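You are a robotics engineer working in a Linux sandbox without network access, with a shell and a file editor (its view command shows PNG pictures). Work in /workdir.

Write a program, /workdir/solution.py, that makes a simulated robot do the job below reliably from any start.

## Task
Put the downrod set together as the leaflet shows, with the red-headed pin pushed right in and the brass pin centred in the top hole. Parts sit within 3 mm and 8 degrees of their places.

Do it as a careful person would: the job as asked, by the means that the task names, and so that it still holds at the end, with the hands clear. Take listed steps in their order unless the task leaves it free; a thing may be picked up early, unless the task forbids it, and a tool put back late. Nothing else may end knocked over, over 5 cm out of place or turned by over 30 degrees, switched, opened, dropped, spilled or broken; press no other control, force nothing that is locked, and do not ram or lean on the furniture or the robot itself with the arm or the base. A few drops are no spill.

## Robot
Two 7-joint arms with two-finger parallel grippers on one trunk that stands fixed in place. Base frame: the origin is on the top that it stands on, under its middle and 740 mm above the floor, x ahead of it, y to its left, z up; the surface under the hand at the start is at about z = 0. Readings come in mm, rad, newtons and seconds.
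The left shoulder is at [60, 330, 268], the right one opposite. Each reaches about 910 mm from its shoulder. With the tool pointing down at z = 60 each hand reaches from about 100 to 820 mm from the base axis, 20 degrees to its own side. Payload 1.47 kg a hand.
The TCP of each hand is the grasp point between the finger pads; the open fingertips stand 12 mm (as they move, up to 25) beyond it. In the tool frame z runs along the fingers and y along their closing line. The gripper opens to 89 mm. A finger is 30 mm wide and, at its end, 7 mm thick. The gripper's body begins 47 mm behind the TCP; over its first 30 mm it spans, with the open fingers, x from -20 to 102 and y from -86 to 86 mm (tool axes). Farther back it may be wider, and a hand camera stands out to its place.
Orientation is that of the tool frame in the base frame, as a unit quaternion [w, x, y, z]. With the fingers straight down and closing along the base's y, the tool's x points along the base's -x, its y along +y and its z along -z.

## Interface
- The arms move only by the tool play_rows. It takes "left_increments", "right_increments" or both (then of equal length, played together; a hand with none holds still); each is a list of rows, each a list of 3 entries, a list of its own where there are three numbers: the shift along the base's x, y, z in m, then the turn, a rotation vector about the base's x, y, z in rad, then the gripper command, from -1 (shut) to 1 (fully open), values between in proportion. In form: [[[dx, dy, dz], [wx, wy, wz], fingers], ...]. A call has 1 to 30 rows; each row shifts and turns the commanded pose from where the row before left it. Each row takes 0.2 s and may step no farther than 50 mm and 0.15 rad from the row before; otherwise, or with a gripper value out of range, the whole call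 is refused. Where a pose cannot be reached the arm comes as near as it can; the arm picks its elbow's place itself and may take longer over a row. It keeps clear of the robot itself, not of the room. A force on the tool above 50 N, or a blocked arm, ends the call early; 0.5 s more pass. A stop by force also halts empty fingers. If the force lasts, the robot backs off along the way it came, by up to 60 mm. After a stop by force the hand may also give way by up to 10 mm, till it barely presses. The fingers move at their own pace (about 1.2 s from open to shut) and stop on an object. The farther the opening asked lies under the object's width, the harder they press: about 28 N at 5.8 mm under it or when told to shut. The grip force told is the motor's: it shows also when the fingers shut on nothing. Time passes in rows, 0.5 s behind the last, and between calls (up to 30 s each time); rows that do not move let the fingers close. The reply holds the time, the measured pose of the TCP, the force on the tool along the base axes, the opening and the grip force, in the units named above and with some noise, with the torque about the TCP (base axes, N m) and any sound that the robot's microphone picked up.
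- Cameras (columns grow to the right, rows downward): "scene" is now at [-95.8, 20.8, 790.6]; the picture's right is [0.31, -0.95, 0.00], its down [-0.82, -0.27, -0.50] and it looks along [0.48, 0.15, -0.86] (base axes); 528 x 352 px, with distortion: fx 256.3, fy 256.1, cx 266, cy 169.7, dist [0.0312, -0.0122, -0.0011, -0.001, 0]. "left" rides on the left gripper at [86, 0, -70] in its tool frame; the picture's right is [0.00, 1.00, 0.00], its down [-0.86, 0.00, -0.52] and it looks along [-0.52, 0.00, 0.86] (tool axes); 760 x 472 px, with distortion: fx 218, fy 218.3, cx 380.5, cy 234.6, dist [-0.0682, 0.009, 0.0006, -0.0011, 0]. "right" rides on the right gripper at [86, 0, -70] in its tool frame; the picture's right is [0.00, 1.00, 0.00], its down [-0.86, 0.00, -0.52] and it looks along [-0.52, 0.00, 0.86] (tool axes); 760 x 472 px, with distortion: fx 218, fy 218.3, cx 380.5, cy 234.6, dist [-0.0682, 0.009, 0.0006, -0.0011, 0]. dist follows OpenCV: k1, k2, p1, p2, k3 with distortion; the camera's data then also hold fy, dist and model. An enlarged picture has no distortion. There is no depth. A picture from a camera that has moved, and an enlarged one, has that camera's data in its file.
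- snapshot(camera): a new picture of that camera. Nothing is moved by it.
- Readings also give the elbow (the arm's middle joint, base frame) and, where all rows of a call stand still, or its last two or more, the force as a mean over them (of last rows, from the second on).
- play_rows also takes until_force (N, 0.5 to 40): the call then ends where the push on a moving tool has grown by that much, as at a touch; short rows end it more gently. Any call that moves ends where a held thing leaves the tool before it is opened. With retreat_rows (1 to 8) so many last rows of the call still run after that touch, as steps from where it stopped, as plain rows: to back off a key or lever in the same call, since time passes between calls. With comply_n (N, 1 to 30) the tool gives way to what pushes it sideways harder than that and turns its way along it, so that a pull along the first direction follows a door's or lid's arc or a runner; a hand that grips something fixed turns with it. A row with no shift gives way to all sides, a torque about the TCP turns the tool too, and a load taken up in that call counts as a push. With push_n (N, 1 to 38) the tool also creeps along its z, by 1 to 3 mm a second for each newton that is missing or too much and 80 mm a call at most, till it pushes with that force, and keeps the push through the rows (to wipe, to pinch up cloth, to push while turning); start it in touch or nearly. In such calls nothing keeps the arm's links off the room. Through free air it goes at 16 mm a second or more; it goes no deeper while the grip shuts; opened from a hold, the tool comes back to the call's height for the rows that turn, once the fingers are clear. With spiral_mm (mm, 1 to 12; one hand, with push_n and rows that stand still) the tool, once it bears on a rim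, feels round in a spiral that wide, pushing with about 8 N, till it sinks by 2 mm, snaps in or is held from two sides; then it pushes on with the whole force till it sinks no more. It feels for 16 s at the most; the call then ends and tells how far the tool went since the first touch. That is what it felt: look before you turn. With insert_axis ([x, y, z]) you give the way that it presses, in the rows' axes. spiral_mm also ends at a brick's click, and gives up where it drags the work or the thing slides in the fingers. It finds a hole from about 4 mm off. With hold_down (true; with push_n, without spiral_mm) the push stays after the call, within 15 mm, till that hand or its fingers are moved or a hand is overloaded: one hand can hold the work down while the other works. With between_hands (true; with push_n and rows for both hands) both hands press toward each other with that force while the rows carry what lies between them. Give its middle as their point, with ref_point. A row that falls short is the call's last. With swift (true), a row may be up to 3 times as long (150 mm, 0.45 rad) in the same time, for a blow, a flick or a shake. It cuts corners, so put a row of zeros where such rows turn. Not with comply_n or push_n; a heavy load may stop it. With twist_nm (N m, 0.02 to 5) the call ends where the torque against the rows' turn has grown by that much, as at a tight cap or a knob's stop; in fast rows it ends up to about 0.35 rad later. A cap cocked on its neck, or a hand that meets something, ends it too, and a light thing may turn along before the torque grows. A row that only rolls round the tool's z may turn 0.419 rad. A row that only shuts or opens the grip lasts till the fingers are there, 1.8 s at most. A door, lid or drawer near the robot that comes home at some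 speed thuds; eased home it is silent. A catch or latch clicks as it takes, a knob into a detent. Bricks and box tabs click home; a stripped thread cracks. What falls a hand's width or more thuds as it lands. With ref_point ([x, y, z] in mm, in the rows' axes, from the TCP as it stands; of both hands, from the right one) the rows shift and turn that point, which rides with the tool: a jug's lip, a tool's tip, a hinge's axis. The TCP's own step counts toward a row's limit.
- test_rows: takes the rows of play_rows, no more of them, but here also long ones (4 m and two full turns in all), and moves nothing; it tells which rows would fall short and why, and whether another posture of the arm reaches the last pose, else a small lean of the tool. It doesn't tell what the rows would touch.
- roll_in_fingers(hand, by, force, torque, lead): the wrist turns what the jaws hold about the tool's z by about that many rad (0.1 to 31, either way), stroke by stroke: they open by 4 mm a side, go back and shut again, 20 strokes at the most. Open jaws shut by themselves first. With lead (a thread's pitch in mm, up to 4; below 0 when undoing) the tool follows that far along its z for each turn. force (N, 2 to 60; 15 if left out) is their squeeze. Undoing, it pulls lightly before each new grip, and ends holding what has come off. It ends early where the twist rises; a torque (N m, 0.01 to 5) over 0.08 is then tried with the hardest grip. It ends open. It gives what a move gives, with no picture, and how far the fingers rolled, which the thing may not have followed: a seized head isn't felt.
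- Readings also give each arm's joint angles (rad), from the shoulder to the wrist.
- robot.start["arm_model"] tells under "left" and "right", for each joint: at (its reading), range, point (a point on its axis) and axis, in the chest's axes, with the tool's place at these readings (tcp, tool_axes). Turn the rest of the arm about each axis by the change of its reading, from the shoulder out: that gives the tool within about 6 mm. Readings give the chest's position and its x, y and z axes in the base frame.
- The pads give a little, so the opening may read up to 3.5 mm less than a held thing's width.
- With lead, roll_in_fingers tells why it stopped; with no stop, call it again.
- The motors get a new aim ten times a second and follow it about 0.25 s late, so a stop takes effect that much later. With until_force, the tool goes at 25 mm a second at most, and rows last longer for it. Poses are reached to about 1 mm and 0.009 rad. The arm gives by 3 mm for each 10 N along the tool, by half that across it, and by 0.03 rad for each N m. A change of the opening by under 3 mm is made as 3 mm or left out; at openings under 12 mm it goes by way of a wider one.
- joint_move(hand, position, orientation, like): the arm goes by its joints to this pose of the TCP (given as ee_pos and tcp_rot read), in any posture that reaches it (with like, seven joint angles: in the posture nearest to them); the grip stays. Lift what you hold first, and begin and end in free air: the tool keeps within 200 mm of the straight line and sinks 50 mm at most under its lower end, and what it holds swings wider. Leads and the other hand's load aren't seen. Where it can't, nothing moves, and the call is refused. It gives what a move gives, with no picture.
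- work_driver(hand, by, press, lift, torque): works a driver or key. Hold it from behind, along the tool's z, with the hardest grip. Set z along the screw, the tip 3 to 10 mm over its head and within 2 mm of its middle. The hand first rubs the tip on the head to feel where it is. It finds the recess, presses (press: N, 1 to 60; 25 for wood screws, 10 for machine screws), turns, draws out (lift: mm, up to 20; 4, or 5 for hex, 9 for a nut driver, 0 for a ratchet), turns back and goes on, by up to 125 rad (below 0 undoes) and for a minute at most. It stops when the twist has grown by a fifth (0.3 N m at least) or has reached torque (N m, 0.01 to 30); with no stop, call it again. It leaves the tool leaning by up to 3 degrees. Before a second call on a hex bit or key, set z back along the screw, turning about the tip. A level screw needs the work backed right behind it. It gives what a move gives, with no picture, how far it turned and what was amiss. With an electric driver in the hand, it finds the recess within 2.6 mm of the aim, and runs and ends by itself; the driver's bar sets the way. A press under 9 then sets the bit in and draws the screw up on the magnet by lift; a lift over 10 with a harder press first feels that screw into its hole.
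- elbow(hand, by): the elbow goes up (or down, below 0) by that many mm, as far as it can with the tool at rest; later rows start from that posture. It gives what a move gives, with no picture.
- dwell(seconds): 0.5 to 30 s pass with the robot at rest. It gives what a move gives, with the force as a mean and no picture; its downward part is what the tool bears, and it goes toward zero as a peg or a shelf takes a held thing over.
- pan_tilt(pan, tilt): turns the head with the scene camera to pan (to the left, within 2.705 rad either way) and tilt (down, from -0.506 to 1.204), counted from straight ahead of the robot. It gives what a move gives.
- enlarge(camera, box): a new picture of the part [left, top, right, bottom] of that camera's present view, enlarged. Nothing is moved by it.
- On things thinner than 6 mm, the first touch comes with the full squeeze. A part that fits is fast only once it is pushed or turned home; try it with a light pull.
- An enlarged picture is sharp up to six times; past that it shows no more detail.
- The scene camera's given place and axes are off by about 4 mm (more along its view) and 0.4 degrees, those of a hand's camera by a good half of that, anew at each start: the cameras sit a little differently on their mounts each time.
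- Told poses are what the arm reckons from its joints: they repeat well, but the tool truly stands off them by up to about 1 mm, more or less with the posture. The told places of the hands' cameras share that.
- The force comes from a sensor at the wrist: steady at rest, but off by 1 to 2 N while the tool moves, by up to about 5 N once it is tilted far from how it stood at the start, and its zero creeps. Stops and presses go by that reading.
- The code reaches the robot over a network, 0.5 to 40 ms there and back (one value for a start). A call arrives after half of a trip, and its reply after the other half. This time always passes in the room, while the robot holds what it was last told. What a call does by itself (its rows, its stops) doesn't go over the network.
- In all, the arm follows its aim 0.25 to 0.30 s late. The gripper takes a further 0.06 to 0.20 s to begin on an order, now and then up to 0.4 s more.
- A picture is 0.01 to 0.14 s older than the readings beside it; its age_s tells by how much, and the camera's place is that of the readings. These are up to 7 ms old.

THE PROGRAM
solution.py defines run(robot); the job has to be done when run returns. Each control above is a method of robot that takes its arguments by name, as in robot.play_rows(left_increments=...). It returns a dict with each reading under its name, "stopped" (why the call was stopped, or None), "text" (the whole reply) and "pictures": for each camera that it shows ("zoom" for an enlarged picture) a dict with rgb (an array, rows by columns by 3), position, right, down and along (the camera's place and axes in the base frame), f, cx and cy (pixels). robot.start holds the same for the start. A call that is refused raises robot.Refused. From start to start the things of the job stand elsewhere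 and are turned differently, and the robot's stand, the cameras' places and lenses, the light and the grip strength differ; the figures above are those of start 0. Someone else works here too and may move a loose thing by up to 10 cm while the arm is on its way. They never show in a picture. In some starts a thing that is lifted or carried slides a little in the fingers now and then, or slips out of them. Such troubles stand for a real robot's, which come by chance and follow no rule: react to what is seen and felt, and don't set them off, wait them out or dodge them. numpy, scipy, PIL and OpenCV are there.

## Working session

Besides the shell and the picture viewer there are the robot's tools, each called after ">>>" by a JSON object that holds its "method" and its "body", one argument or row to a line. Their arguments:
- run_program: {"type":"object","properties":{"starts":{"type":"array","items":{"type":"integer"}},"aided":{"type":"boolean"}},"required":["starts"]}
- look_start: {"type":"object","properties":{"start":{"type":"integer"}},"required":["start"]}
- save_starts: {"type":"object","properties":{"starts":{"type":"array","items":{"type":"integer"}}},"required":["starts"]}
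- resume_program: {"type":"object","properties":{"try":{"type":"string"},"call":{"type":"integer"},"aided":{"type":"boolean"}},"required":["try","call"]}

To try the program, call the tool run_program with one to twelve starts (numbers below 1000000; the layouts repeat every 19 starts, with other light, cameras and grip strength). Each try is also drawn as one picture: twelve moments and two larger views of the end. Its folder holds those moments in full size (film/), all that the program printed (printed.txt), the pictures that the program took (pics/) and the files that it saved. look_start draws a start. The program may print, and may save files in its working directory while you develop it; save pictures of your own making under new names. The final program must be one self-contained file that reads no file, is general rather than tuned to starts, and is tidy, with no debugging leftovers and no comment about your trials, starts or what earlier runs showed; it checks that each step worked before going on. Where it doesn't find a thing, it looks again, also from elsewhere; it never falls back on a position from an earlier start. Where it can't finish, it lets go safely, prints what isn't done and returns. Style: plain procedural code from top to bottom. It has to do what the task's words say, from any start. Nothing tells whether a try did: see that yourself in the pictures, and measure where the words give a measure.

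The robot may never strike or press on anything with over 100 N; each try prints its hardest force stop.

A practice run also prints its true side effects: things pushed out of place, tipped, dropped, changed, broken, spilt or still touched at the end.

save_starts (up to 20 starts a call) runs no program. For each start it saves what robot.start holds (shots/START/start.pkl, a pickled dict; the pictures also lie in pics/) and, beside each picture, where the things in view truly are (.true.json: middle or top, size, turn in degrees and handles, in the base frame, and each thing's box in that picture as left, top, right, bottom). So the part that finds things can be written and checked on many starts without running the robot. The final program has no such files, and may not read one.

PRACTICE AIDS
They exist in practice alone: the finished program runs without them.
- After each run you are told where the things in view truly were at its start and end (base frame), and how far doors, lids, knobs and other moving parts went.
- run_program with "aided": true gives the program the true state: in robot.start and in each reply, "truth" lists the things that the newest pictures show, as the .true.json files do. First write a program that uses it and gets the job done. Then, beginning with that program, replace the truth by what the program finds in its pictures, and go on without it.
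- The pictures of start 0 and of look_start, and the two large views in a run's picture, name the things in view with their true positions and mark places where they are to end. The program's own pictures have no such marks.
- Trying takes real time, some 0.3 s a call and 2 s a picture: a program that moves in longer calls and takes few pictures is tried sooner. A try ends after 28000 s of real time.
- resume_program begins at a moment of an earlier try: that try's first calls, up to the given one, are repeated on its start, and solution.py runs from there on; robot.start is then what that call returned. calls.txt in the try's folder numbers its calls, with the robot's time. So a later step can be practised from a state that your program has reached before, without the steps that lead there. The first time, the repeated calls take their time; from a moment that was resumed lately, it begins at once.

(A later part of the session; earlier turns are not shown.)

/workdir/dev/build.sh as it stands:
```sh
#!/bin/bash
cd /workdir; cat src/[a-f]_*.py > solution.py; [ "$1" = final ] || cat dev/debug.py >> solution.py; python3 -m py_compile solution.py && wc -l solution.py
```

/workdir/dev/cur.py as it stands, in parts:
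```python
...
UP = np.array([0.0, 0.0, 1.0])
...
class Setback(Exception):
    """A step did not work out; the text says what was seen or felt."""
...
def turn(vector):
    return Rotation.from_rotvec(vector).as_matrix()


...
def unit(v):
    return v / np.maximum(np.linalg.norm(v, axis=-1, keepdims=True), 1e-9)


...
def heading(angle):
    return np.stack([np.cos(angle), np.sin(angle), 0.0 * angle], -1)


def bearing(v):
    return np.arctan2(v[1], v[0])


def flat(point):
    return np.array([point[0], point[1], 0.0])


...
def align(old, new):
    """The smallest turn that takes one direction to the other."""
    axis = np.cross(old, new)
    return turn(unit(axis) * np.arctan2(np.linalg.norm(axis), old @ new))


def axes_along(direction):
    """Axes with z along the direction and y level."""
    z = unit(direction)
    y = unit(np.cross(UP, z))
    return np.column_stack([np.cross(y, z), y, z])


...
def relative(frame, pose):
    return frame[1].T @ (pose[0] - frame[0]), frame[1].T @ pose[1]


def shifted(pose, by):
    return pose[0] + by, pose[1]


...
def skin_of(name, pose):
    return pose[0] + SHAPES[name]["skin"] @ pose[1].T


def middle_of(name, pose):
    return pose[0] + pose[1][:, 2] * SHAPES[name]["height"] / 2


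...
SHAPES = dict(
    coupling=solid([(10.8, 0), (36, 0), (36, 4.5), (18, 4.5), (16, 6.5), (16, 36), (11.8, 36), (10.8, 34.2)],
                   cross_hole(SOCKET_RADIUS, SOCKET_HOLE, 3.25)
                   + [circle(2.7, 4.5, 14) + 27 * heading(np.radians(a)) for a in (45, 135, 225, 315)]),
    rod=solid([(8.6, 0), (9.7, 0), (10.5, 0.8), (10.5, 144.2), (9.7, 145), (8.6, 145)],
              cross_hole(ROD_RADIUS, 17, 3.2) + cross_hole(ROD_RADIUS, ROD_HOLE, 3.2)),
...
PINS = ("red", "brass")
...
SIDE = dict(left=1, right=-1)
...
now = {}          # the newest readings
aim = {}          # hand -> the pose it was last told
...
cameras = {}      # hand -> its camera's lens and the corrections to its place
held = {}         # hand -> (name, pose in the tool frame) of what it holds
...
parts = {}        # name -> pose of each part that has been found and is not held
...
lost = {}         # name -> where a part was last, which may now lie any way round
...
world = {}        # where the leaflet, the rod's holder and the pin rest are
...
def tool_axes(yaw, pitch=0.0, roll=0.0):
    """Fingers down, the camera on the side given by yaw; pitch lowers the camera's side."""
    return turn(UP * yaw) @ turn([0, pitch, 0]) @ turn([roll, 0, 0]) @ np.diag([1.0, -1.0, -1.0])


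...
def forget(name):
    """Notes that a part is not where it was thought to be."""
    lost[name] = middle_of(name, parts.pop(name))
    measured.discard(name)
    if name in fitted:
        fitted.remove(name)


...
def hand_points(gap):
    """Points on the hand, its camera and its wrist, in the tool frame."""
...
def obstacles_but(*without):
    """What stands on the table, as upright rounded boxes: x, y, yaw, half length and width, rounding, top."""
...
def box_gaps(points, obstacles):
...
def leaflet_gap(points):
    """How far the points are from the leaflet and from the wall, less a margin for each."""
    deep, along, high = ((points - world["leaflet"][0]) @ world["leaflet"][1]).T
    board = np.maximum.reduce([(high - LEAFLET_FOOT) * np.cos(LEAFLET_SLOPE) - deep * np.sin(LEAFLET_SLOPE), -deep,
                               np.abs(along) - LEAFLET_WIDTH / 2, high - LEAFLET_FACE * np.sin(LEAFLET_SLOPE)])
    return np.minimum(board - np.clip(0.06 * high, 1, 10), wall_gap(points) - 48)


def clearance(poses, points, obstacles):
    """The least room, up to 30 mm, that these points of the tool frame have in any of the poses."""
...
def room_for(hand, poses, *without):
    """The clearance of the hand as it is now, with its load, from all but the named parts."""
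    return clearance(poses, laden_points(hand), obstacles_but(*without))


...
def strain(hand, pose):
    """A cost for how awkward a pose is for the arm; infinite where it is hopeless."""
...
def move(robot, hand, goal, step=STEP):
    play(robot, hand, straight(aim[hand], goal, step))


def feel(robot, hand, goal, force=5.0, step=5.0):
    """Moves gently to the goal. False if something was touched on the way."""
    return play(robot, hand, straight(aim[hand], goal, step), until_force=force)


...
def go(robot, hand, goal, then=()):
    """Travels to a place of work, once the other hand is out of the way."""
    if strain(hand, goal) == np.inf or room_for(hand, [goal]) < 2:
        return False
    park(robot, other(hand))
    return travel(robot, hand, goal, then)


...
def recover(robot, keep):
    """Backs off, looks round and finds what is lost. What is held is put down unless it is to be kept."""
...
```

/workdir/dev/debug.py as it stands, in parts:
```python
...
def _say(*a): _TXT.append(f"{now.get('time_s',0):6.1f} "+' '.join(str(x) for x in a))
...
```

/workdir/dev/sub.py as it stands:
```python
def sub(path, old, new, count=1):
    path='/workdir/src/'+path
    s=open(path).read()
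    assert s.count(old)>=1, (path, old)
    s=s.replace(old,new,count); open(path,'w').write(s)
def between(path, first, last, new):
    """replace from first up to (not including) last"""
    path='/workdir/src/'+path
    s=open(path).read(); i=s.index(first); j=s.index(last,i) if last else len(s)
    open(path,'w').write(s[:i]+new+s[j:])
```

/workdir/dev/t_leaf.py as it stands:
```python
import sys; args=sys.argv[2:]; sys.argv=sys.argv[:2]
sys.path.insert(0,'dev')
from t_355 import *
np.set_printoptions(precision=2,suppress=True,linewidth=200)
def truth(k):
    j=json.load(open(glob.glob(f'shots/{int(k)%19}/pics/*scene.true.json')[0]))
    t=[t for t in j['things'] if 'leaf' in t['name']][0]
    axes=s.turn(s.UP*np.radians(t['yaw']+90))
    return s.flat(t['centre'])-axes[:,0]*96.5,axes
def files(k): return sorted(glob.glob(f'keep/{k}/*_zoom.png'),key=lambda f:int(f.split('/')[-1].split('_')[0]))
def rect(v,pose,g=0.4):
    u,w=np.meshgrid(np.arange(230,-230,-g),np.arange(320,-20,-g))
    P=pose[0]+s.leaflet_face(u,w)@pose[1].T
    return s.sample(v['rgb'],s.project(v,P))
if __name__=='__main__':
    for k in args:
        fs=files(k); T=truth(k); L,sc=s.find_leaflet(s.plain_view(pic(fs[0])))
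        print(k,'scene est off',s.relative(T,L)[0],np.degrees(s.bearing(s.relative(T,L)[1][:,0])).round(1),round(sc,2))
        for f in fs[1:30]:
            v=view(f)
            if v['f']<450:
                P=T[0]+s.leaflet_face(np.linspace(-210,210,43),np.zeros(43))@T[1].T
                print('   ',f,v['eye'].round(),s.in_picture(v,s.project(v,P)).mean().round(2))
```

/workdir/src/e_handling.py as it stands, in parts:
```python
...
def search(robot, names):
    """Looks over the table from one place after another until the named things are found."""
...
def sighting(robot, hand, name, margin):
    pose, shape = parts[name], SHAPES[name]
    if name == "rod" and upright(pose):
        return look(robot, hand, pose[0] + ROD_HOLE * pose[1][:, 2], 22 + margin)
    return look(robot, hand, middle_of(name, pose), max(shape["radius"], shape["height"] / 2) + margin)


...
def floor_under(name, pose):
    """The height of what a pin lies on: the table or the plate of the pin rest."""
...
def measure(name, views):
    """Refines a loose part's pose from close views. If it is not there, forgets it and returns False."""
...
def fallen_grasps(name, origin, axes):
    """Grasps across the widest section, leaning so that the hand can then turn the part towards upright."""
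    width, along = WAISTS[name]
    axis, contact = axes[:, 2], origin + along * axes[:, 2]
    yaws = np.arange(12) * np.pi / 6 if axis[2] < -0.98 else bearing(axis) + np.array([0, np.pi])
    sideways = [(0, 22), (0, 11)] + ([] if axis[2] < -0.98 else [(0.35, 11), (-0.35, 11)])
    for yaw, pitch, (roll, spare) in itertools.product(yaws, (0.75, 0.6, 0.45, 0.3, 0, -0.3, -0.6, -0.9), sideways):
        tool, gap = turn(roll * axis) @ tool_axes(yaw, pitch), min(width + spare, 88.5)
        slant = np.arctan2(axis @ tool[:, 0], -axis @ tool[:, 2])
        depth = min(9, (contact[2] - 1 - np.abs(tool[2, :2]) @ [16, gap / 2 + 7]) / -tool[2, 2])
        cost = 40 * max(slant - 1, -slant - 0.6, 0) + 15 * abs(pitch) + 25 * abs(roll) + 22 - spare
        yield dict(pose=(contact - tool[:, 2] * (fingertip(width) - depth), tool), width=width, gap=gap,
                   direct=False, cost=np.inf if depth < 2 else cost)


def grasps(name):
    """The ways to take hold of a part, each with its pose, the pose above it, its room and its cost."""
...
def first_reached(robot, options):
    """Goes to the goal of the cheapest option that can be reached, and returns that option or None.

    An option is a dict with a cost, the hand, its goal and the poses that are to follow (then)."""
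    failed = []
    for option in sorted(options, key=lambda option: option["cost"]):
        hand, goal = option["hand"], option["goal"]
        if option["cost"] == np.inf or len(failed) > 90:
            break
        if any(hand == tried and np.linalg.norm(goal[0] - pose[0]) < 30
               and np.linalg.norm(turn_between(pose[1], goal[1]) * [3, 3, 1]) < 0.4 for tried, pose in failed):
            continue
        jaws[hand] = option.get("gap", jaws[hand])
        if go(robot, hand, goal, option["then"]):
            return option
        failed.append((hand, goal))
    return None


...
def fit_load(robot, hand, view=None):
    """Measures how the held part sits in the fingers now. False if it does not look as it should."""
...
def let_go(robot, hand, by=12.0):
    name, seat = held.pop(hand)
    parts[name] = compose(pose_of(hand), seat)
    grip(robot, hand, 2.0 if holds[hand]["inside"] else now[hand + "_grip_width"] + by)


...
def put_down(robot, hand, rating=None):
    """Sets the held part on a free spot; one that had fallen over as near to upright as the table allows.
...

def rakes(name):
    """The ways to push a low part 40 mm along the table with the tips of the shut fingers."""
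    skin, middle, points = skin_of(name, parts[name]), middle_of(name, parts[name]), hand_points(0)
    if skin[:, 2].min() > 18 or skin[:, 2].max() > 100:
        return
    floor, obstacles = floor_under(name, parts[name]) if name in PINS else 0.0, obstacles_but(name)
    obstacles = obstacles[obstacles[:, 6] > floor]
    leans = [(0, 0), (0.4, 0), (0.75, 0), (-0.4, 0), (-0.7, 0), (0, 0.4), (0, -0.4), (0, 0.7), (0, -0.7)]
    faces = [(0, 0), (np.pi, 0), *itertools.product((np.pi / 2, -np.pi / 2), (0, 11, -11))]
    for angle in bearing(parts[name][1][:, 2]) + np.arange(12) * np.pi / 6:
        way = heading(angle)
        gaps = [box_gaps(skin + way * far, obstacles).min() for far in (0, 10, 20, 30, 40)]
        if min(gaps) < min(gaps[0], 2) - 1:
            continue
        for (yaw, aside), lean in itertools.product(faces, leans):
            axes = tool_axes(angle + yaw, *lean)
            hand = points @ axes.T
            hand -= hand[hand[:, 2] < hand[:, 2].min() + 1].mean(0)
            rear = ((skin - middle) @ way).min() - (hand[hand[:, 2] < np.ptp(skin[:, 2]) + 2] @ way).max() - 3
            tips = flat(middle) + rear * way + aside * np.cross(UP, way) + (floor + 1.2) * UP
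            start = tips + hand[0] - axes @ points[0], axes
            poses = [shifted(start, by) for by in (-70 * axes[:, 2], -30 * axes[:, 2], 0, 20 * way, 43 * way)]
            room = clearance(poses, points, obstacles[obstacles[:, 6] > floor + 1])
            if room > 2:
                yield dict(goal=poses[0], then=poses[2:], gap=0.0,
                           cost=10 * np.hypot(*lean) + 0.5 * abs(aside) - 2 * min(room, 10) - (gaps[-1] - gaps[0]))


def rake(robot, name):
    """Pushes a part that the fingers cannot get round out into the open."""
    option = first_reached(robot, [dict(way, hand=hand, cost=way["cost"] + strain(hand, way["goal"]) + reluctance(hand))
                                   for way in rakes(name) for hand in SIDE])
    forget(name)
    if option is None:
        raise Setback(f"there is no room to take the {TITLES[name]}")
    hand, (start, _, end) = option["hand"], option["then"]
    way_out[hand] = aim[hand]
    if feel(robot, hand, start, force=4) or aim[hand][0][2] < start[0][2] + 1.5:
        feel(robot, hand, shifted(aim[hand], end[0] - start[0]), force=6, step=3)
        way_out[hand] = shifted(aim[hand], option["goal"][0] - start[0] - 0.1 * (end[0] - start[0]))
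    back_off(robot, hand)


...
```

View /workdir/pics/t388.png

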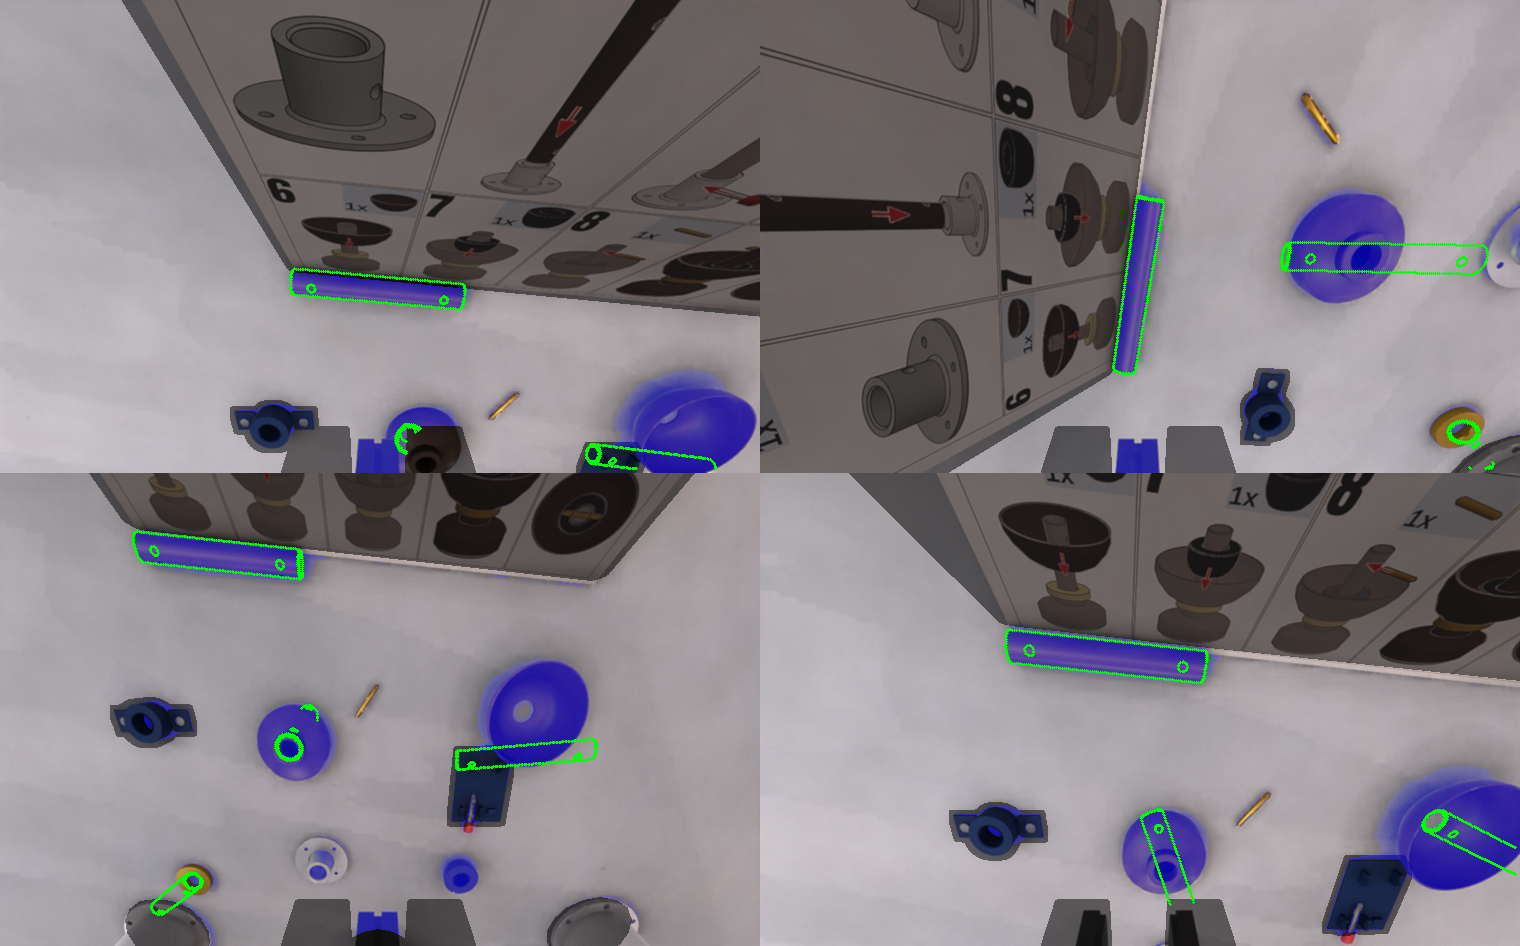

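```bash
cd /workdir && PYTHONPATH=dev:$PYTHONPATH python3 - <<'E'
from sub import *
sub('e_handling.py','''    """The ways to push a low part 40 mm along the table with the tips of the shut fingers."""
    skin, middle, points = skin_of(name, parts[name]), middle_of(name, parts[name]), hand_points(0)
''','''    """The ways to push a low part 40 mm along the table, by its hindmost point, with the tips of the shut fingers."""
    skin, points = skin_of(name, parts[name]), hand_points(0)
''')
sub('e_handling.py','''        gaps = [box_gaps(skin + way * far, obstacles).min() for far in (0, 10, 20, 30, 40)]
''','''        gaps = [min(box_gaps(skin + way * far, obstacles).min(), leaflet_gap(skin + way * far).min())
                for far in (0, 10, 20, 30, 40)]
''')
sub('e_handling.py','''            continue
        for (yaw, aside), lean''','''            continue
        hindmost = skin[skin @ way < (skin @ way).min() + 4].mean(0)
        for (yaw, aside), lean''')
sub('e_handling.py','''rear = ((skin - middle) @ way)''','''rear = ((skin - hindmost) @ way)''')
sub('e_handling.py','''tips = flat(middle) + rear''','''tips = flat(hindmost) + rear''')
E
cat src/[a-f]_*.py > dev/cur.py
cat > dev/t_foot.py <<'E'
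import sys; A=sys.argv[2:]; sys.argv=sys.argv[:2]; sys.path.insert(0,'dev')
from t_leaf import *
from multiprocessing import Pool
FLIP=s.turn([np.pi,0,0])
def att(name,kind,T,rng):
    along=T[1][:,1]; a=rng.uniform(0,6.28)
    if kind=='up': return s.turn(s.UP*a)
    if kind=='down': return FLIP
    if kind=='along': return s.axes_along(along*rng.choice([-1,1])+s.UP*(s.RED_SLOPE if name=='red' else 0))
    return s.axes_along(s.heading(a)+s.UP*dict(cover=-0.85,ball=0.1,coupling=-0.6,red=s.RED_SLOPE).get(name,0))
def one(job):
    name,kind,i=job; rng=np.random.default_rng(i); k=i%19; T=truth(k)
    s.parts.clear(); s.world.clear(); s.world['leaflet']=T
    for h in s.SIDE: s.cameras[h]=dict(known=True)
    R=att(name,kind,T,rng); u=rng.uniform(-200,200)
    pose=(T[0]+T[1]@[-150,u,0]-s.flat(R[:,2])*s.SHAPES[name]['height']/2,R); pose=s.shifted(pose,-s.UP*s.skin_of(name,pose)[:,2].min())
    def gap(p):
        d,_,h=((s.skin_of(name,p)-T[0])@T[1]).T; return np.maximum((h-5)*np.cos(s.LEAFLET_SLOPE)-d*np.sin(s.LEAFLET_SLOPE),-d).min()
    for _ in range(6): pose=s.shifted(pose,T[1][:,0]*(gap(pose)-OFF))
    s.parts[name]=pose
    G=[g for g in s.grasps(name) if g['room']>1 and g['cost']<np.inf and any(s.strain(h,g['pose'])<60 and s.strain(h,g['above'])<np.inf for h in s.SIDE)]
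    if G: return 'G'
    W=[(w['cost']+s.strain(h,w['goal']),w) for w in s.rakes(name) for h in s.SIDE]; W=[w for w in W if w[0]<np.inf]
    if not W: return f'-({k},{u:.0f})'
    w=min(W,key=lambda x:x[0])[1]; d=(w['then'][-1][0]-w['then'][0][0])@T[1]
    return f"r{np.degrees(np.arctan2(-d[0],abs(d[1]))):.0f}"
OFF=float(A[0])
for name,kind in [('rod','along'),('rod','side'),('ball','up'),('ball','down'),('ball','side'),('ring','up'),('cover','up'),('cover','down'),('cover','side'),('cup','up'),('cup','down'),('coupling','up'),('coupling','side'),('brass','along'),('brass','side'),('red','along'),('red','side')]:
    if A[1:] and name not in A[1:]: continue
    with Pool(2) as P: print(name,kind,' '.join(P.map(one,[(name,kind,i) for i in range(19)])),flush=True)
E
time python3 dev/t_foot.py dev/cur.py 0
```

```text
rod along r60 r-0 r0 r-0 G r-0 r-0 r0 r0 r-0 r-0 r0 r0 r-0 r0 r-0 r60 r-0 r-0
rod side G G r2 G G r46 G G G G G G r56 G G G G G G
ball up G r1 G G G G G G G G G G r4 G G G G G G
ball down G r1 G G G G r14 G r27 G G r14 r4 G G r2 G G G
ball side G G r2 r2 r2 r14 G G G r13 G r-0 r4 r5 r9 -(15,126) G r12 G
ring up G r1 G G G G G G G G G G r26 G G G G G G
cover up G G G G G G G G G G G G G G G G G G G
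cover down G G G G G G G G G G G G G G G G G G G
cover side G G r2 G G r16 G G G -(9,-85) G G r26 r25 -(14,-56) G G r12 G
cup up G G G G G G G G G G G G G G G G G G G
cup down G G G G G G G G G G G G G G G G G G G
coupling up G G G G G G G G G G G G G G G G G G G
coupling side G G r2 G G -(5,123) G G G -(9,-85) G G r26 r25 -(14,-56) r11 G -(17,-136) G
brass along -(0,-184) -(1,-142) -(2,126) -(3,121) -(4,190) -(5,6) -(6,-52) -(7,110) -(8,-73) -(9,41) -(10,131) -(11,41) -(12,-124) -(13,124) -(14,81) -(15,-62) -(16,-162) -(17,23) -(18,-88)
brass side G G -(2,-81) G G -(5,123) G G G G G G -(12,179) G r39 r11 G G G
red along -(0,-184) -(1,-142) -(2,126) -(3,121) -(4,190) -(5,6) -(6,-52) -(7,110) -(8,-73) -(9,41) -(10,131) -(11,41) -(12,-124) -(13,124) -(14,81) -(15,-62) -(16,-162) -(17,23) -(18,-88)
red side G G -(2,-81) G G r16 G G G G G G -(12,179) G r39 r11 G G G
real	0m49.830s
user	1m35.251s
sys	0m0.396s
```

```bash
cd /workdir && PYTHONPATH=dev:$PYTHONPATH python3 - <<'E'
t=open('src/e_handling.py').read()
a=t.index('def rakes(name):'); b=t.index('def rake(robot')
t=t[:a]+'''def rakes(name):
    """The ways to push a low part 40 mm along the table, by its hindmost point, with the tips of the shut fingers.

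    The end of a slender part also follows the fingers where they veer to one side."""
    skin, points = skin_of(name, parts[name]), hand_points(0)
    if skin[:, 2].min() > 18 or skin[:, 2].max() > 100:
        return
    floor, obstacles = floor_under(name, parts[name]) if name in PINS else 0.0, obstacles_but(name)
    obstacles = obstacles[obstacles[:, 6] > floor]
    leans = [(0, 0), (0.4, 0), (0.75, 0), (-0.4, 0), (-0.7, 0), (0, 0.4), (0, -0.4), (0, 0.7), (0, -0.7)]
    faces = [(0, 0), (np.pi, 0), *itertools.product((np.pi / 2, -np.pi / 2), (0, 11, -11))]
    pushes = [(angle, 0) for angle in np.arange(24) * np.pi / 12]
    pushes += itertools.product((0, np.pi), (0.55, -0.55) if name in ("rod", *PINS) else ())
    for angle, veer in np.array(pushes) + [bearing(parts[name][1][:, 2]), 0]:
        front, way = heading(angle), heading(angle + veer)
        gaps = [min(box_gaps(skin + way * far, obstacles).min(), leaflet_gap(skin + way * far).min())
                for far in (0, 10, 20, 30, 40)]
        if min(gaps) < min(gaps[0], 2) - 1:
            continue
        hindmost = skin[skin @ front < (skin @ front).min() + 4].mean(0)
        for (yaw, aside), lean in itertools.product(faces, leans):
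            axes = tool_axes(angle + yaw, *lean)
            hand = points @ axes.T
            hand -= hand[hand[:, 2] < hand[:, 2].min() + 1].mean(0)
            rear = ((skin - hindmost) @ front).min() - (hand[hand[:, 2] < np.ptp(skin[:, 2]) + 2] @ front).max() - 3
            tips = flat(hindmost) + rear * front + aside * np.cross(UP, front) + (floor + 1.2) * UP
            start = tips + hand[0] - axes @ points[0], axes
            poses = [shifted(start, by) for by in (-70 * axes[:, 2], -30 * axes[:, 2], 0, 20 * way, 43 * way)]
            room = clearance(poses, points, obstacles[obstacles[:, 6] > floor + 1])
            if room > 2:
                yield dict(goal=poses[0], then=poses[2:], gap=0.0, dbg=(veer, yaw, aside, lean),
                           cost=10 * np.hypot(*lean) + 0.5 * abs(aside) - 2 * min(room, 10) - (gaps[-1] - gaps[0]))


'''+t[b:]
open('src/e_handling.py','w').write(t)
E
cat src/[a-f]_*.py > dev/cur.py; sed -i "s/return f\"r{np.degrees(np.arctan2(-d\[0\],abs(d\[1\]))):.0f}\"/return f\"r{np.degrees(np.arctan2(-d[0],abs(d[1]))):.0f}\"+(f\"[{w['dbg'][0]:.1f} {w['dbg'][1]:.1f} {w['dbg'][2]} {w['dbg'][3]}]\" if A[1:] and 'dbg' in w else '')/" dev/t_foot.py
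time python3 dev/t_foot.py dev/cur.py 0 rod ball ring;  python3 dev/t_foot.py dev/cur.py 8 rod; python3 dev/t_foot.py dev/cur.py 15 rod
```

```text
rod along r75[0.0 3.1 0 (0, 0.4)] r32[0.6 -1.6 11 (-0.7, 0)] r32[-0.6 1.6 -11 (-0.7, 0)] r32[0.6 -1.6 11 (-0.7, 0)] G r32[-0.6 -1.6 -11 (0, 0)] r32[-0.6 -1.6 -11 (0, 0)] r32[0.6 1.6 11 (0, 0)] r32[0.6 -1.6 11 (-0.7, 0)] r32[0.6 1.6 11 (0, 0)] r32[-0.6 1.6 -11 (-0.7, 0)] r32[-0.6 -1.6 -11 (0, 0)] r32[0.6 -1.6 11 (-0.7, 0)] r32[-0.6 -1.6 -11 (0, 0)] r32[0.6 -1.6 11 (-0.7, 0)] r32[0.6 1.6 11 (0, 0)] r75[0.0 3.1 0 (0, 0.7)] r32[0.6 1.6 11 (0, 0)] r32[0.6 1.6 11 (0, 0)]
rod side G G r29[-0.6 1.6 -11 (-0.7, 0)] G G r18[-0.6 0.0 0 (0, 0)] G G G G G G r71[0.0 3.1 0 (0, -0.4)] G G G G G G
ball up G r14[0.0 -1.6 -11 (0, 0)] G G G G G G G G G G r11[0.0 -1.6 -11 (0, 0)] G G G G G G
ball down G r14[0.0 -1.6 -11 (0, 0)] G G G G r-1[0.0 -1.6 -11 (0, 0)] G r27[0.0 -1.6 -11 (0, 0)] G G r1[0.0 -1.6 -11 (0, 0)] r11[0.0 -1.6 -11 (0, 0)] G G r2[0.0 3.1 0 (0, 0.4)] G G G
ball side G G r2[0.0 1.6 11 (0, 0)] r2[0.0 1.6 11 (0, 0)] r2[0.0 1.6 11 (0, 0.4)] r-1[0.0 1.6 0 (0, 0)] G G G r13[0.0 1.6 11 (0, 0)] G r-0[0.0 -1.6 -11 (0, 0)] r4[0.0 0.0 0 (0, -0.7)] r20[0.0 1.6 11 (0, 0)] r6[0.0 3.1 0 (0, 0.4)] r4[0.0 3.1 0 (0, -0.4)] G r12[0.0 1.6 11 (0, 0)] G
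ring up G r14[0.0 -1.6 -11 (0, 0)] G G G G G G G G G G r26[0.0 -1.6 -11 (0, 0)] G G G G G G
rod along r75[0.0 3.1 0 (0, 0.4)] r32[0.6 0.0 0 (-0.4, 0)] r32[0.6 -1.6 11 (-0.7, 0)] r32[0.6 -1.6 11 (-0.7, 0)] G r32[-0.6 -1.6 -11 (0, 0)] r32[-0.6 -1.6 -11 (0, 0)] r32[0.6 1.6 11 (0, 0)] r32[0.6 1.6 11 (0, 0)] r32[0.6 1.6 11 (0, 0)] r32[0.6 1.6 11 (0, 0)] r32[-0.6 -1.6 -11 (0, 0)] r32[0.6 1.6 11 (0, 0)] r32[-0.6 -1.6 -11 (0, 0)] r32[0.6 -1.6 11 (-0.7, 0)] r32[0.6 1.6 11 (0, 0)] r75[0.0 3.1 0 (0, 0.7)] r32[0.6 1.6 11 (0, 0)] r32[0.6 1.6 11 (0, 0)]
rod side G G r34[0.6 1.6 11 (0, 0)] G G G G G G G G G G G G G G G G
rod along G r60[0.0 1.6 11 (0, 0)] r32[0.6 3.1 0 (0, 0.4)] r32[0.6 3.1 0 (0, 0.4)] G r32[-0.6 0.0 0 (0, 0.4)] r32[-0.6 -1.6 0 (0, 0)] r32[0.6 0.0 0 (0, -0.4)] r32[0.6 3.1 0 (0, 0.4)] r32[0.6 0.0 0 (0, -0.4)] r32[0.6 3.1 0 (0, 0.4)] r32[-0.6 0.0 0 (0, 0.4)] r32[0.6 0.0 0 (0, -0.4)] r32[-0.6 0.0 0 (0, 0.4)] r32[0.6 3.1 0 (0, 0.4)] r32[0.6 0.0 0 (0, -0.4)] r75[0.0 1.6 11 (0, 0)] r32[0.6 0.0 0 (0, -0.4)] r32[0.6 0.0 0 (0, -0.4)]
rod side G G r34[0.6 3.1 0 (0, 0.4)] G G G G G G G G G G G G G G G G
real	0m26.031s
user	0m48.438s
sys	0m0.179s
```

```bash
cd /workdir && PYTHONPATH=dev:$PYTHONPATH python3 - <<'E'
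from sub import *
sub('e_handling.py','''[(0.35, 11), (-0.35, 11)])''','''[(roll, 11) for roll in (0.2, -0.2, 0.35, -0.35)])''')
E
cat src/[a-f]_*.py > dev/cur.py; python3 dev/t_foot.py dev/cur.py 10 rod | sed 's/\[[^]]*\]//g'; python3 dev/t_foot.py dev/cur.py 15 rod | sed 's/\[[^]]*\]//g'; python3 dev/t_foot.py dev/cur.py 22 rod | sed 's/\[[^]]*\]//g'
cat > dev/exp_foot.py <<'E'

_RNG=np.random.default_rng(); _PARTS=('rod','rod','rod')
def _lay(robot,name):
    """practice only: leave a part some 70 mm before the leaflet"""
    hand=pick(robot,name); fit_load(robot,hand); seat=held[hand][1]; options=[]; T=world['leaflet']
    for _ in range(500):
        spot=T[0]+T[1]@[-_RNG.uniform(45,60)-SHAPES[name]['radius'],_RNG.uniform(-170,170),0]
        if name=='rod' and abs(seat[1][2,2])>0.8:
            axes=tool_axes(bearing(T[1][:,1])+_RNG.choice([0,np.pi]),1.3); axes=align(axes@seat[1][:,2],unit(unit(flat(axes@seat[1][:,2]))+0.25*UP))@axes
        elif name in ('rod',*PINS): axes=tool_axes(bearing(T[1][:,1])+_RNG.choice([0,np.pi])); axes=align(axes@seat[1][:,2],unit(flat(axes@seat[1][:,2])))@axes
        else: axes=turn(UP*_RNG.uniform(0,6.28))@aim[hand][1]
        h=max(0.5-(skin_of(name,seat)@axes[2]).min(),1-(hand_points(30)@axes[2]).min())
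        goal=(flat(spot-axes@middle_of(name,seat))+h*UP,axes)
        others=obstacles_but(); others=others[others[:,6]>4]
        if strain(hand,goal)<np.inf and room_for(hand,[goal])>4 and box_gaps((spot-30*T[1][:,0])[None],others).min()>25: options.append(dict(cost=strain(hand,goal)*0.3+30*_RNG.uniform(),hand=hand,goal=shifted(goal,70*UP),then=[goal]))
    o=first_reached(robot,options)
    if o is None: raise Setback('staging: no place by the leaflet')
    feel(robot,hand,o['then'][0],force=3); let_go(robot,hand,12); move(robot,hand,shifted(aim[hand],70*UP),8)
    forget(name); search(robot,[name])
    hand=[h for h in SIDE if h not in parked][0]; measure(name,[sighting(robot,hand,name,18)])
def _shove(robot,name):
    """practice only: push it to the leaflet"""
    T=world['leaflet']; way=T[1][:,0]; skin=skin_of(name,parts[name]); mid=middle_of(name,parts[name]); points=hand_points(0); options=[]
    wide=2*SHAPES[name]['radius']; gap=_RNG.uniform(-2,3)-dict(ball=9,cup=18,cover=6).get(name,0)
    for yaw,lean in ((np.pi/2,(0,0.4)),(np.pi/2,(0,-0.4)),(-np.pi/2,(0,0.4)),(-np.pi/2,(0,-0.4))):
        axes=tool_axes(bearing(way)+yaw,*lean); h=points@axes.T; h-=h[h[:,2]<h[:,2].min()+1].mean(0)
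        front=(h[h[:,2]<np.ptp(skin[:,2])*0.6]@way).max(); rear=((skin-mid)@way).min()-front-5
        tips=flat(mid)+rear*way+1.2*UP; start=(tips+h[0]-axes@points[0],axes); far=-((tips-T[0])@way+front)-wide-gap
        end=shifted(start,far*way)
        if clearance([start,end],points,obstacles_but(name))>1:
            options+=[dict(cost=strain(hd,end),hand=hd,goal=shifted(start,-70*axes[:,2]),then=[start,end],gap=0.0) for hd in SIDE]
    o=first_reached(robot,options)
    if o is None: raise Setback('staging: cannot shove')
    hand=o['hand']; feel(robot,hand,o['then'][0],force=4); feel(robot,hand,o['then'][1],force=3,step=1.5); move(robot,hand,shifted(aim[hand],70*UP-30*way),8)
    go(robot,hand,(np.array([300,0,280.]),tool_axes(0)))
    forget(name); lost[name]=flat(mid)-100*way+150*UP
_take3=take; _notes=[]
def _where(name):
    T=world['leaflet']; p=relative(T,parts[name]); return f"@{middle_of(name,p)[:2].round()}/{np.degrees(np.arcsin(p[1][0,2])):.0f}"
def take(robot,hand,name,grasp):
    _notes.append(f"take {name}{_where(name)}"); _take3(robot,hand,name,grasp)
_rake3=rake
def rake(robot,name):
    _notes.append(f"rake{_where(name)}"); _rake3(robot,name)
_step3=do_step
def do_step(robot,name):
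    if name=='coupling': return _step3(robot,name)
    if name!='rod': return
    for part in _PARTS:
        try:
            _say('== STAGE')
            if not any(h[0]==part for h in held.values()):
                for h in list(held): put_down(robot,h)
            _lay(robot,part); _shove(robot,part)
        except Setback as e:
            print('staging setback',e)
            try: recover(robot,False)
            except Setback as e: print('staging',e)
            continue
        _notes.clear(); t=now['time_s']; ok=False; _say('== FETCH IT')
        for k in range(4):
            try:
                recover(robot,keep=k%3!=2)
                hand=pick(robot,part); ok=True; break
            except Setback as e: _notes.append(f'[{e}]'); _say('!! SETBACK',e)
        print(part,' '.join(_notes),ok,f"{now['time_s']-t:.0f}s")
        if not ok: return
_pick3=pick
def pick(robot,name,hands=SIDE):
    for h in held:
        if held[h][0]==name: return h
    return _pick3(robot,name,hands)
E
dev/build.sh && cat dev/exp_foot.py >> solution.py
```

```text
rod along r75 r60 r32 r32 G r32 r32 r32 r32 r32 r32 r32 r32 r32 r32 r32 r75 r32 r32
rod side G G r29 G G G G G G G G G G G G G G G G
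rod along G r60 r32 r32 G r32 r32 r32 r32 r32 r32 r32 r32 r32 r32 r32 r75 r32 r32
rod side G G G G G G G G G G G G G G G G G G G
rod along G G G G G G G G G G G G G G G G G G G
rod side G G G G G G G G G G G G G G G G G G G
2263 solution.py
```

>>> {"method": "run_program", "body": {
  "starts": [7,2,9,18]
}}

```text
start 7: the program ran to its end; ended at 367 s after 191 calls; force stops 0; side effects: none; picture: runs/079_start7/film.png
truly, at the start (base frame, mm): motor coupling middle [212.0, 96.0, 18.0], turned -106.0 degrees; short downrod middle [370.0, 255.0, 73.0], turned -60.0 degrees; red-headed pin middle [260.0, -115.0, 8.0], turned 177.0 degrees; coupling cover middle [351.0, 104.0, 23.0], turned -83.0 degrees; trim ring middle [161.0, 262.0, 6.0], turned 128.0 degrees; ceiling cup middle [377.0, -161.0, 23.0], turned -60.0 degrees; hanger ball middle [174.0, -109.0, 15.0], turned 143.0 degrees; brass pin middle [389.0, 13.0, 3.0], turned -37.0 degrees; downrod leaflet middle [596.0, -3.0, 133.0], turned -94.0 degrees
truly, at the end (base frame, mm): motor coupling middle [190.0, 80.0, 18.0], turned -89.0 degrees; short downrod middle [320.0, -20.0, 73.0], turned 165.0 degrees; red-headed pin middle [260.0, -115.0, 8.0], turned 177.0 degrees; coupling cover middle [351.0, 104.0, 23.0], turned -83.0 degrees; trim ring middle [161.0, 262.0, 6.0], turned 128.0 degrees; ceiling cup middle [377.0, -161.0, 23.0], turned -60.0 degrees; hanger ball middle [174.0, -109.0, 15.0], turned 143.0 degrees; brass pin middle [389.0, 13.0, 3.0], turned -37.0 degrees
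rod take rod@[-59. 137.]/-0 True 27s
staging setback staging: cannot shove
rod take rod@[-56. 155.]/-0 True 27s
The downrod set is together.

start 2: the program ran to its end; ended at 412 s after 214 calls; force stops 0; side effects: none; picture: runs/079_start2/film.png
truly, at the start (base frame, mm): motor coupling middle [119.0, 84.0, 18.0], turned 83.0 degrees; short downrod middle [370.0, 455.0, 73.0], turned -60.0 degrees; red-headed pin middle [322.0, 177.0, 5.0], turned 22.0 degrees; coupling cover middle [418.0, 196.0, 23.0], turned -84.0 degrees; trim ring middle [359.0, 362.0, 6.0], turned -142.0 degrees; ceiling cup middle [356.0, -32.0, 23.0], turned 43.0 degrees; hanger ball middle [246.0, 332.0, 15.0], turned -148.0 degrees; brass pin middle [263.0, 257.0, 3.0], turned 166.0 degrees; downrod leaflet middle [616.0, 171.0, 133.0], turned -88.0 degrees
truly, at the end (base frame, mm): motor coupling middle [219.0, -149.0, 18.0], turned 105.0 degrees; short downrod middle [141.0, 99.0, 73.0], turned -33.0 degrees; red-headed pin middle [322.0, 177.0, 5.0], turned 22.0 degrees; coupling cover middle [418.0, 196.0, 23.0], turned -84.0 degrees; trim ring middle [359.0, 362.0, 6.0], turned -142.0 degrees; ceiling cup middle [356.0, -32.0, 23.0], turned 43.0 degrees; hanger ball middle [246.0, 332.0, 15.0], turned -148.0 degrees; brass pin middle [263.0, 257.0, 3.0], turned 166.0 degrees
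rod take rod@[-63. 154.]/-1 True 34s
rod take rod@[-64. 153.]/0 True 33s
rod take rod@[-64. 137.]/-0 True 36s
The downrod set is together.

start 9: the program ran to its end; ended at 668 s after 321 calls; force stops 0; side effects: none; picture: runs/079_start9/film.png
truly, at the start (base frame, mm): motor coupling middle [112.0, -138.0, 18.0], turned 145.0 degrees; short downrod middle [370.0, 255.0, 73.0], turned -60.0 degrees; red-headed pin middle [262.0, -124.0, 16.0], turned -90.0 degrees; coupling cover middle [494.0, 356.0, 23.0], turned 30.0 degrees; trim ring middle [218.0, 241.0, 6.0], turned 129.0 degrees; ceiling cup middle [184.0, 63.0, 23.0], turned 36.0 degrees; hanger ball middle [447.0, 3.0, 15.0], turned -70.0 degrees; brass pin middle [305.0, 57.0, 3.0], turned -42.0 degrees; downrod leaflet middle [617.0, 3.0, 133.0], turned -90.0 degrees
truly, at the end (base frame, mm): motor coupling middle [409.0, 121.0, 18.0], turned 162.0 degrees; short downrod middle [140.0, -110.0, 73.0], turned -107.0 degrees; red-headed pin middle [262.0, -124.0, 16.0], turned -90.0 degrees; coupling cover middle [494.0, 356.0, 23.0], turned 30.0 degrees; trim ring middle [218.0, 241.0, 6.0], turned 129.0 degrees; ceiling cup middle [184.0, 63.0, 23.0], turned 36.0 degrees; hanger ball middle [383.0, -31.0, 15.0], turned -70.0 degrees; brass pin middle [305.0, 57.0, 3.0], turned -42.0 degrees
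rod rake@[-13. -73.]/2 rake@[-12. -72.]/2 rake@[-13. -55.]/-4 rake@[-17. -21.]/6 rake@[-19.  13.]/8 take rod@[-21.  47.]/10 True 251s
rod take rod@[-40.  53.]/-0 True 29s
rod take rod@[-52.  30.]/-0 True 28s
The downrod set is together.

start 18: the program ran to its end; ended at 382 s after 197 calls; force stops 0; side effects: none; picture: runs/079_start18/film.png
truly, at the start (base frame, mm): motor coupling middle [323.0, -20.0, 18.0], turned 124.0 degrees; short downrod middle [370.0, 255.0, 73.0], turned -60.0 degrees; red-headed pin middle [158.0, -212.0, 5.0], turned 130.0 degrees; coupling cover middle [145.0, 72.0, 23.0], turned 5.0 degrees; trim ring middle [416.0, 322.0, 6.0], turned -20.0 degrees; ceiling cup middle [370.0, -281.0, 23.0], turned 81.0 degrees; hanger ball middle [252.0, 73.0, 15.0], turned 74.0 degrees; brass pin middle [332.0, -117.0, 6.0], turned -94.0 degrees; downrod leaflet middle [608.0, 120.0, 133.0], turned -98.0 degrees
truly, at the end (base frame, mm): motor coupling middle [382.0, 122.0, 18.0], turned -135.0 degrees; short downrod middle [260.0, 199.0, 73.0], turned -57.0 degrees; red-headed pin middle [158.0, -212.0, 5.0], turned 130.0 degrees; coupling cover middle [145.0, 72.0, 23.0], turned 5.0 degrees; trim ring middle [416.0, 322.0, 6.0], turned -20.0 degrees; ceiling cup middle [370.0, -281.0, 23.0], turned 81.0 degrees; hanger ball middle [252.0, 73.0, 15.0], turned 74.0 degrees; brass pin middle [332.0, -117.0, 6.0], turned -94.0 degrees
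rod take rod@[-38.  60.]/1 True 32s
rod take rod@[-53.  53.]/-0 True 31s
rod take rod@[-55. 116.]/0 True 32s
The downrod set is together.
```

```bash
cd /workdir && grep -v "  fit " runs/079_start7/log.txt | grep -B14 -m1 "FETCH IT" | cut -c1-190; echo; grep -v "  fit " runs/079_start9/log.txt | awk '/FETCH IT/{n++} n==1' | grep -E "rake|attitude rod measure|SETBACK|take rod" | cut -c1-200 | head -50
```

```text
 151.5 l move<back_off 3 [369.7 254.8 182.9] yaw -30 lean 0 F [0.0, 0.5, -1.5] w 20.8 q [ 0.6 -0.5 -0.4  2.6 -0.2  1.  -0.1]  
 157.0 l do_step<run 17 [439.7  93.7 162.3] yaw -94 lean 76 F [-0.2, -0.2, -1.3] w 20.8 q [ 1.1  0.8 -0.2  1.5 -0.7  2.  -0.6]  
 160.8 l feel<do_step 14 [439.7  93.7  92.8] yaw -94 lean 76 F [0.0, -0.2, -1.3] w 20.8 q [ 1.1  0.9 -0.1  1.4 -0.7  1.9 -0.6]  
 162.6 l grip<let_go 2 [439.8  93.7  92.9] yaw -94 lean 76 F [-0.1, -0.2, -0.3] w 33.2 q [ 1.1  0.9 -0.1  1.4 -0.7  1.9 -0.6]  
 165.3 l move<do_step 9 [439.6  93.6 163.1] yaw -94 lean 76 F [0.1, -0.2, -0.6] w 33.2 q [ 1.1  0.8 -0.2  1.5 -0.7  2.  -0.6]  
 169.8 l search<do_step 17 [443.9 157.2 259.9] yaw 0 lean 0 F [-0.1, 0.3, -0.4] w 33.2 q [ 0.7 -0.2 -0.3  2.1 -0.1  1.2  0.5]  
 169.8   attitude rod find_fallen<scan # [18] 0.86 mid [444.22 145.6   10.57] axis [-0.06 -1.    0.03]
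 169.8   scan # 18 {'cover': [350.0, 105.0], 'red': [255.0, -120.0], 'brass': [388.0, 14.0], 'rod': [444.0, 146.0]} (array([ 289.54, -122.49]), 0)
 169.8   attitude rod measure<do_step # [19] 0.82 mid [444.09 145.51  10.39] axis [-0.06 -1.    0.03]
 177.2 l do_step<run 13 [385.1 149.   92.2] yaw -94 lean 23 F [-0.1, 0.6, -0.3] w 0.0 q [ 0.7 -0.2 -0.3  2.8 -0.9  0.3 -0.3]  
 181.2 l feel<do_step 15 [412.  147.7  27.4] yaw -94 lean 23 F [-0.2, 0.6, -0.2] w 0.0 q [ 0.6  0.2 -0.3  2.6 -1.5  0.1  0.3]  
 183.7 l feel<do_step 38 [423.1 147.   28.1] yaw -94 lean 23 F [-0.3, 0.5, -0.4] w 0.0 q [ 0.6  0.2 -0.3  2.6 -1.5  0.1  0.2] stopped in row 9 (left hand): the force on the tool changed by a
 186.7 l move<do_step 10 [392.  149.   97.2] yaw -94 lean 23 F [0.0, 0.4, -0.5] w 0.0 q [ 0.7 -0.2 -0.2  2.8 -0.9  0.3 -0.4]  
 190.5 l do_step<run 14 [300.3  -0.  280.3] yaw 0 lean 0 F [0.0, 0.7, -0.2] w 0.0 q [ 0.8 -0.2  0.1  2.1  0.   1.2  0.9]  
 190.5 == FETCH IT

 256.2   attitude rod measure<close_in # [27] 0.71 mid [509.47 -68.69  10.48] axis [0.03 1.   0.  ]
 262.1   attitude rod measure<close_in # [27, 28] 0.71 mid [509.36 -68.58  10.11] axis [0.03 1.   0.  ]
 269.7 r rake<rake 16 [ 445.3 -166.2   83.8] yaw -2 lean 40 F [-0.5, -0.4, 0.4] w 0.0 q [ 0.4 -0.   0.   2.6 -2.   0.3  2.3]  
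 273.4 r feel<rake 14 [ 490.1 -167.3   30.2] yaw -2 lean 40 F [-0.3, -0.4, 0.2] w 0.0 q [ 0.3  0.3  0.1  2.4 -2.2  0.3  2.6]  
 277.4 r feel<rake 15 [ 469.6 -129.9   30.1] yaw -2 lean 40 F [-0.4, -0.4, 0.3] w 0.0 q [ 0.4  0.3  0.1  2.5 -2.1  0.4  2.5]  
 288.9   attitude rod measure<close_in # [31] 0.71 mid [509.82 -67.75  10.52] axis [-0.03 -1.    0.  ]
 300.0   attitude rod measure<close_in # [31, 32] 0.71 mid [509.8  -68.14   9.48] axis [-0.03 -1.    0.  ]
 304.1   attitude rod measure<close_in # [31, 32, 33] 0.71 mid [509.65 -68.09   9.59] axis [0.03 1.   0.  ]
 312.8 r rake<rake 16 [ 445.2 -154.4   84.1] yaw -2 lean 40 F [-0.2, -0.4, 0.3] w 0.0 q [ 0.7 -0.  -0.3  2.6 -1.9  0.3  2.3]  
 316.8 r feel<rake 15 [ 490.5 -155.5   30.4] yaw -2 lean 40 F [-0.3, -0.4, 0.3] w 0.0 q [ 0.7  0.3 -0.3  2.4 -2.2  0.3  2.7]  
 320.8 r feel<rake 15 [ 469.4 -118.8   30.4] yaw -2 lean 40 F [-0.2, -0.6, 0.3] w 0.0 q [ 0.8  0.3 -0.3  2.4 -2.1  0.3  2.6]  
 332.5   attitude rod measure<close_in # [36] 0.70 mid [508.18 -50.39  10.54] axis [-0.06 -1.    0.  ]
 342.9   attitude rod measure<close_in # [36, 37] 0.71 mid [508.18 -50.73   9.63] axis [-0.06 -1.    0.  ]
 354.4 r rake<rake 31 [ 446.3 -138.    78.1] yaw 87 lean 40 F [-0.3, -0.3, 0.3] w 0.0 q [ 1.   0.  -0.5  2.6 -1.8  0.3  0.7]  
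 359.1 r feel<rake 14 [ 491.3 -140.5   25. ] yaw 87 lean 40 F [-0.2, -0.3, 0.0] w 0.0 q [ 0.9  0.4 -0.5  2.4 -2.2  0.2  1.1]  
 363.1 r feel<rake 15 [ 470.9 -103.1   25.5] yaw 87 lean 40 F [-0.3, -0.5, 0.3] w 0.0 q [ 1.   0.3 -0.5  2.4 -2.   0.3  1. ]  
 378.1   attitude rod measure<close_in # [40] 0.71 mid [504.22 -17.82  10.5 ] axis [0.11 0.99 0.  ]
 385.4   attitude rod measure<close_in # [40, 41] 0.72 mid [504.16 -17.64   9.92] axis [0.11 0.99 0.01]
 399.9 r rake<rake 43 [ 494.8 -105.8   96.4] yaw 174 lean 0 F [0.1, -0.2, 0.4] w 0.0 q [ 0.5  0.2 -0.1  2.1  0.   0.8 -2.6]  
 403.6 r feel<rake 14 [ 494.4 -106.4   27. ] yaw 174 lean 0 F [-0.2, -0.5, 0.3] w 0.0 q [ 0.5  0.4 -0.   2.2  0.   0.6 -2.6]  
 407.6 r feel<rake 15 [476.5 -66.8  26.2] yaw 174 lean 0 F [0.1, -0.4, 0.3] w 0.0 q [ 0.6  0.4 -0.   2.2  0.   0.6 -2.5]  
 422.6   attitude rod measure<close_in # [44] 0.71 mid [502.15  16.25  10.56] axis [0.13 0.99 0.  ]
 427.7   attitude rod measure<close_in # [44, 45] 0.72 mid [502.51  16.69   9.41] axis [0.13 0.99 0.01]
 441.5 r rake<rake 43 [490.4 -71.6  96.7] yaw 173 lean 0 F [0.1, -0.4, 0.5] w 0.0 q [ 0.5  0.3  0.1  2.1 -0.   0.8 -2.4]  
 445.4 r feel<rake 15 [491.  -71.7  25.6] yaw 172 lean 0 F [0.1, -0.3, 0.4] w 0.0 q [ 0.5  0.4  0.   2.1 -0.   0.6 -2.4]  
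 449.4 r feel<rake 15 [472.7 -32.7  26.3] yaw 172 lean 0 F [0.2, -0.4, 0.2] w 0.0 q [ 0.6  0.4  0.1  2.1 -0.1  0.6 -2.3]  
 475.5   attitude rod measure<close_in # [48] 0.72 mid [500.15  49.87  10.56] axis [0.17 0.99 0.  ]
 481.5   attitude rod measure<close_in # [48, 49] 0.72 mid [500.4   50.19   9.5 ] axis [0.16 0.99 0.01]
 481.5   take rod {'cost': 62.4, 'room': 1.5, 'direct': 0.0}
 511.1   attitude rod measure<do_step # [53] 0.79 mid [457.93  56.57  10.62] axis [ 0.   -1.    0.01]
```

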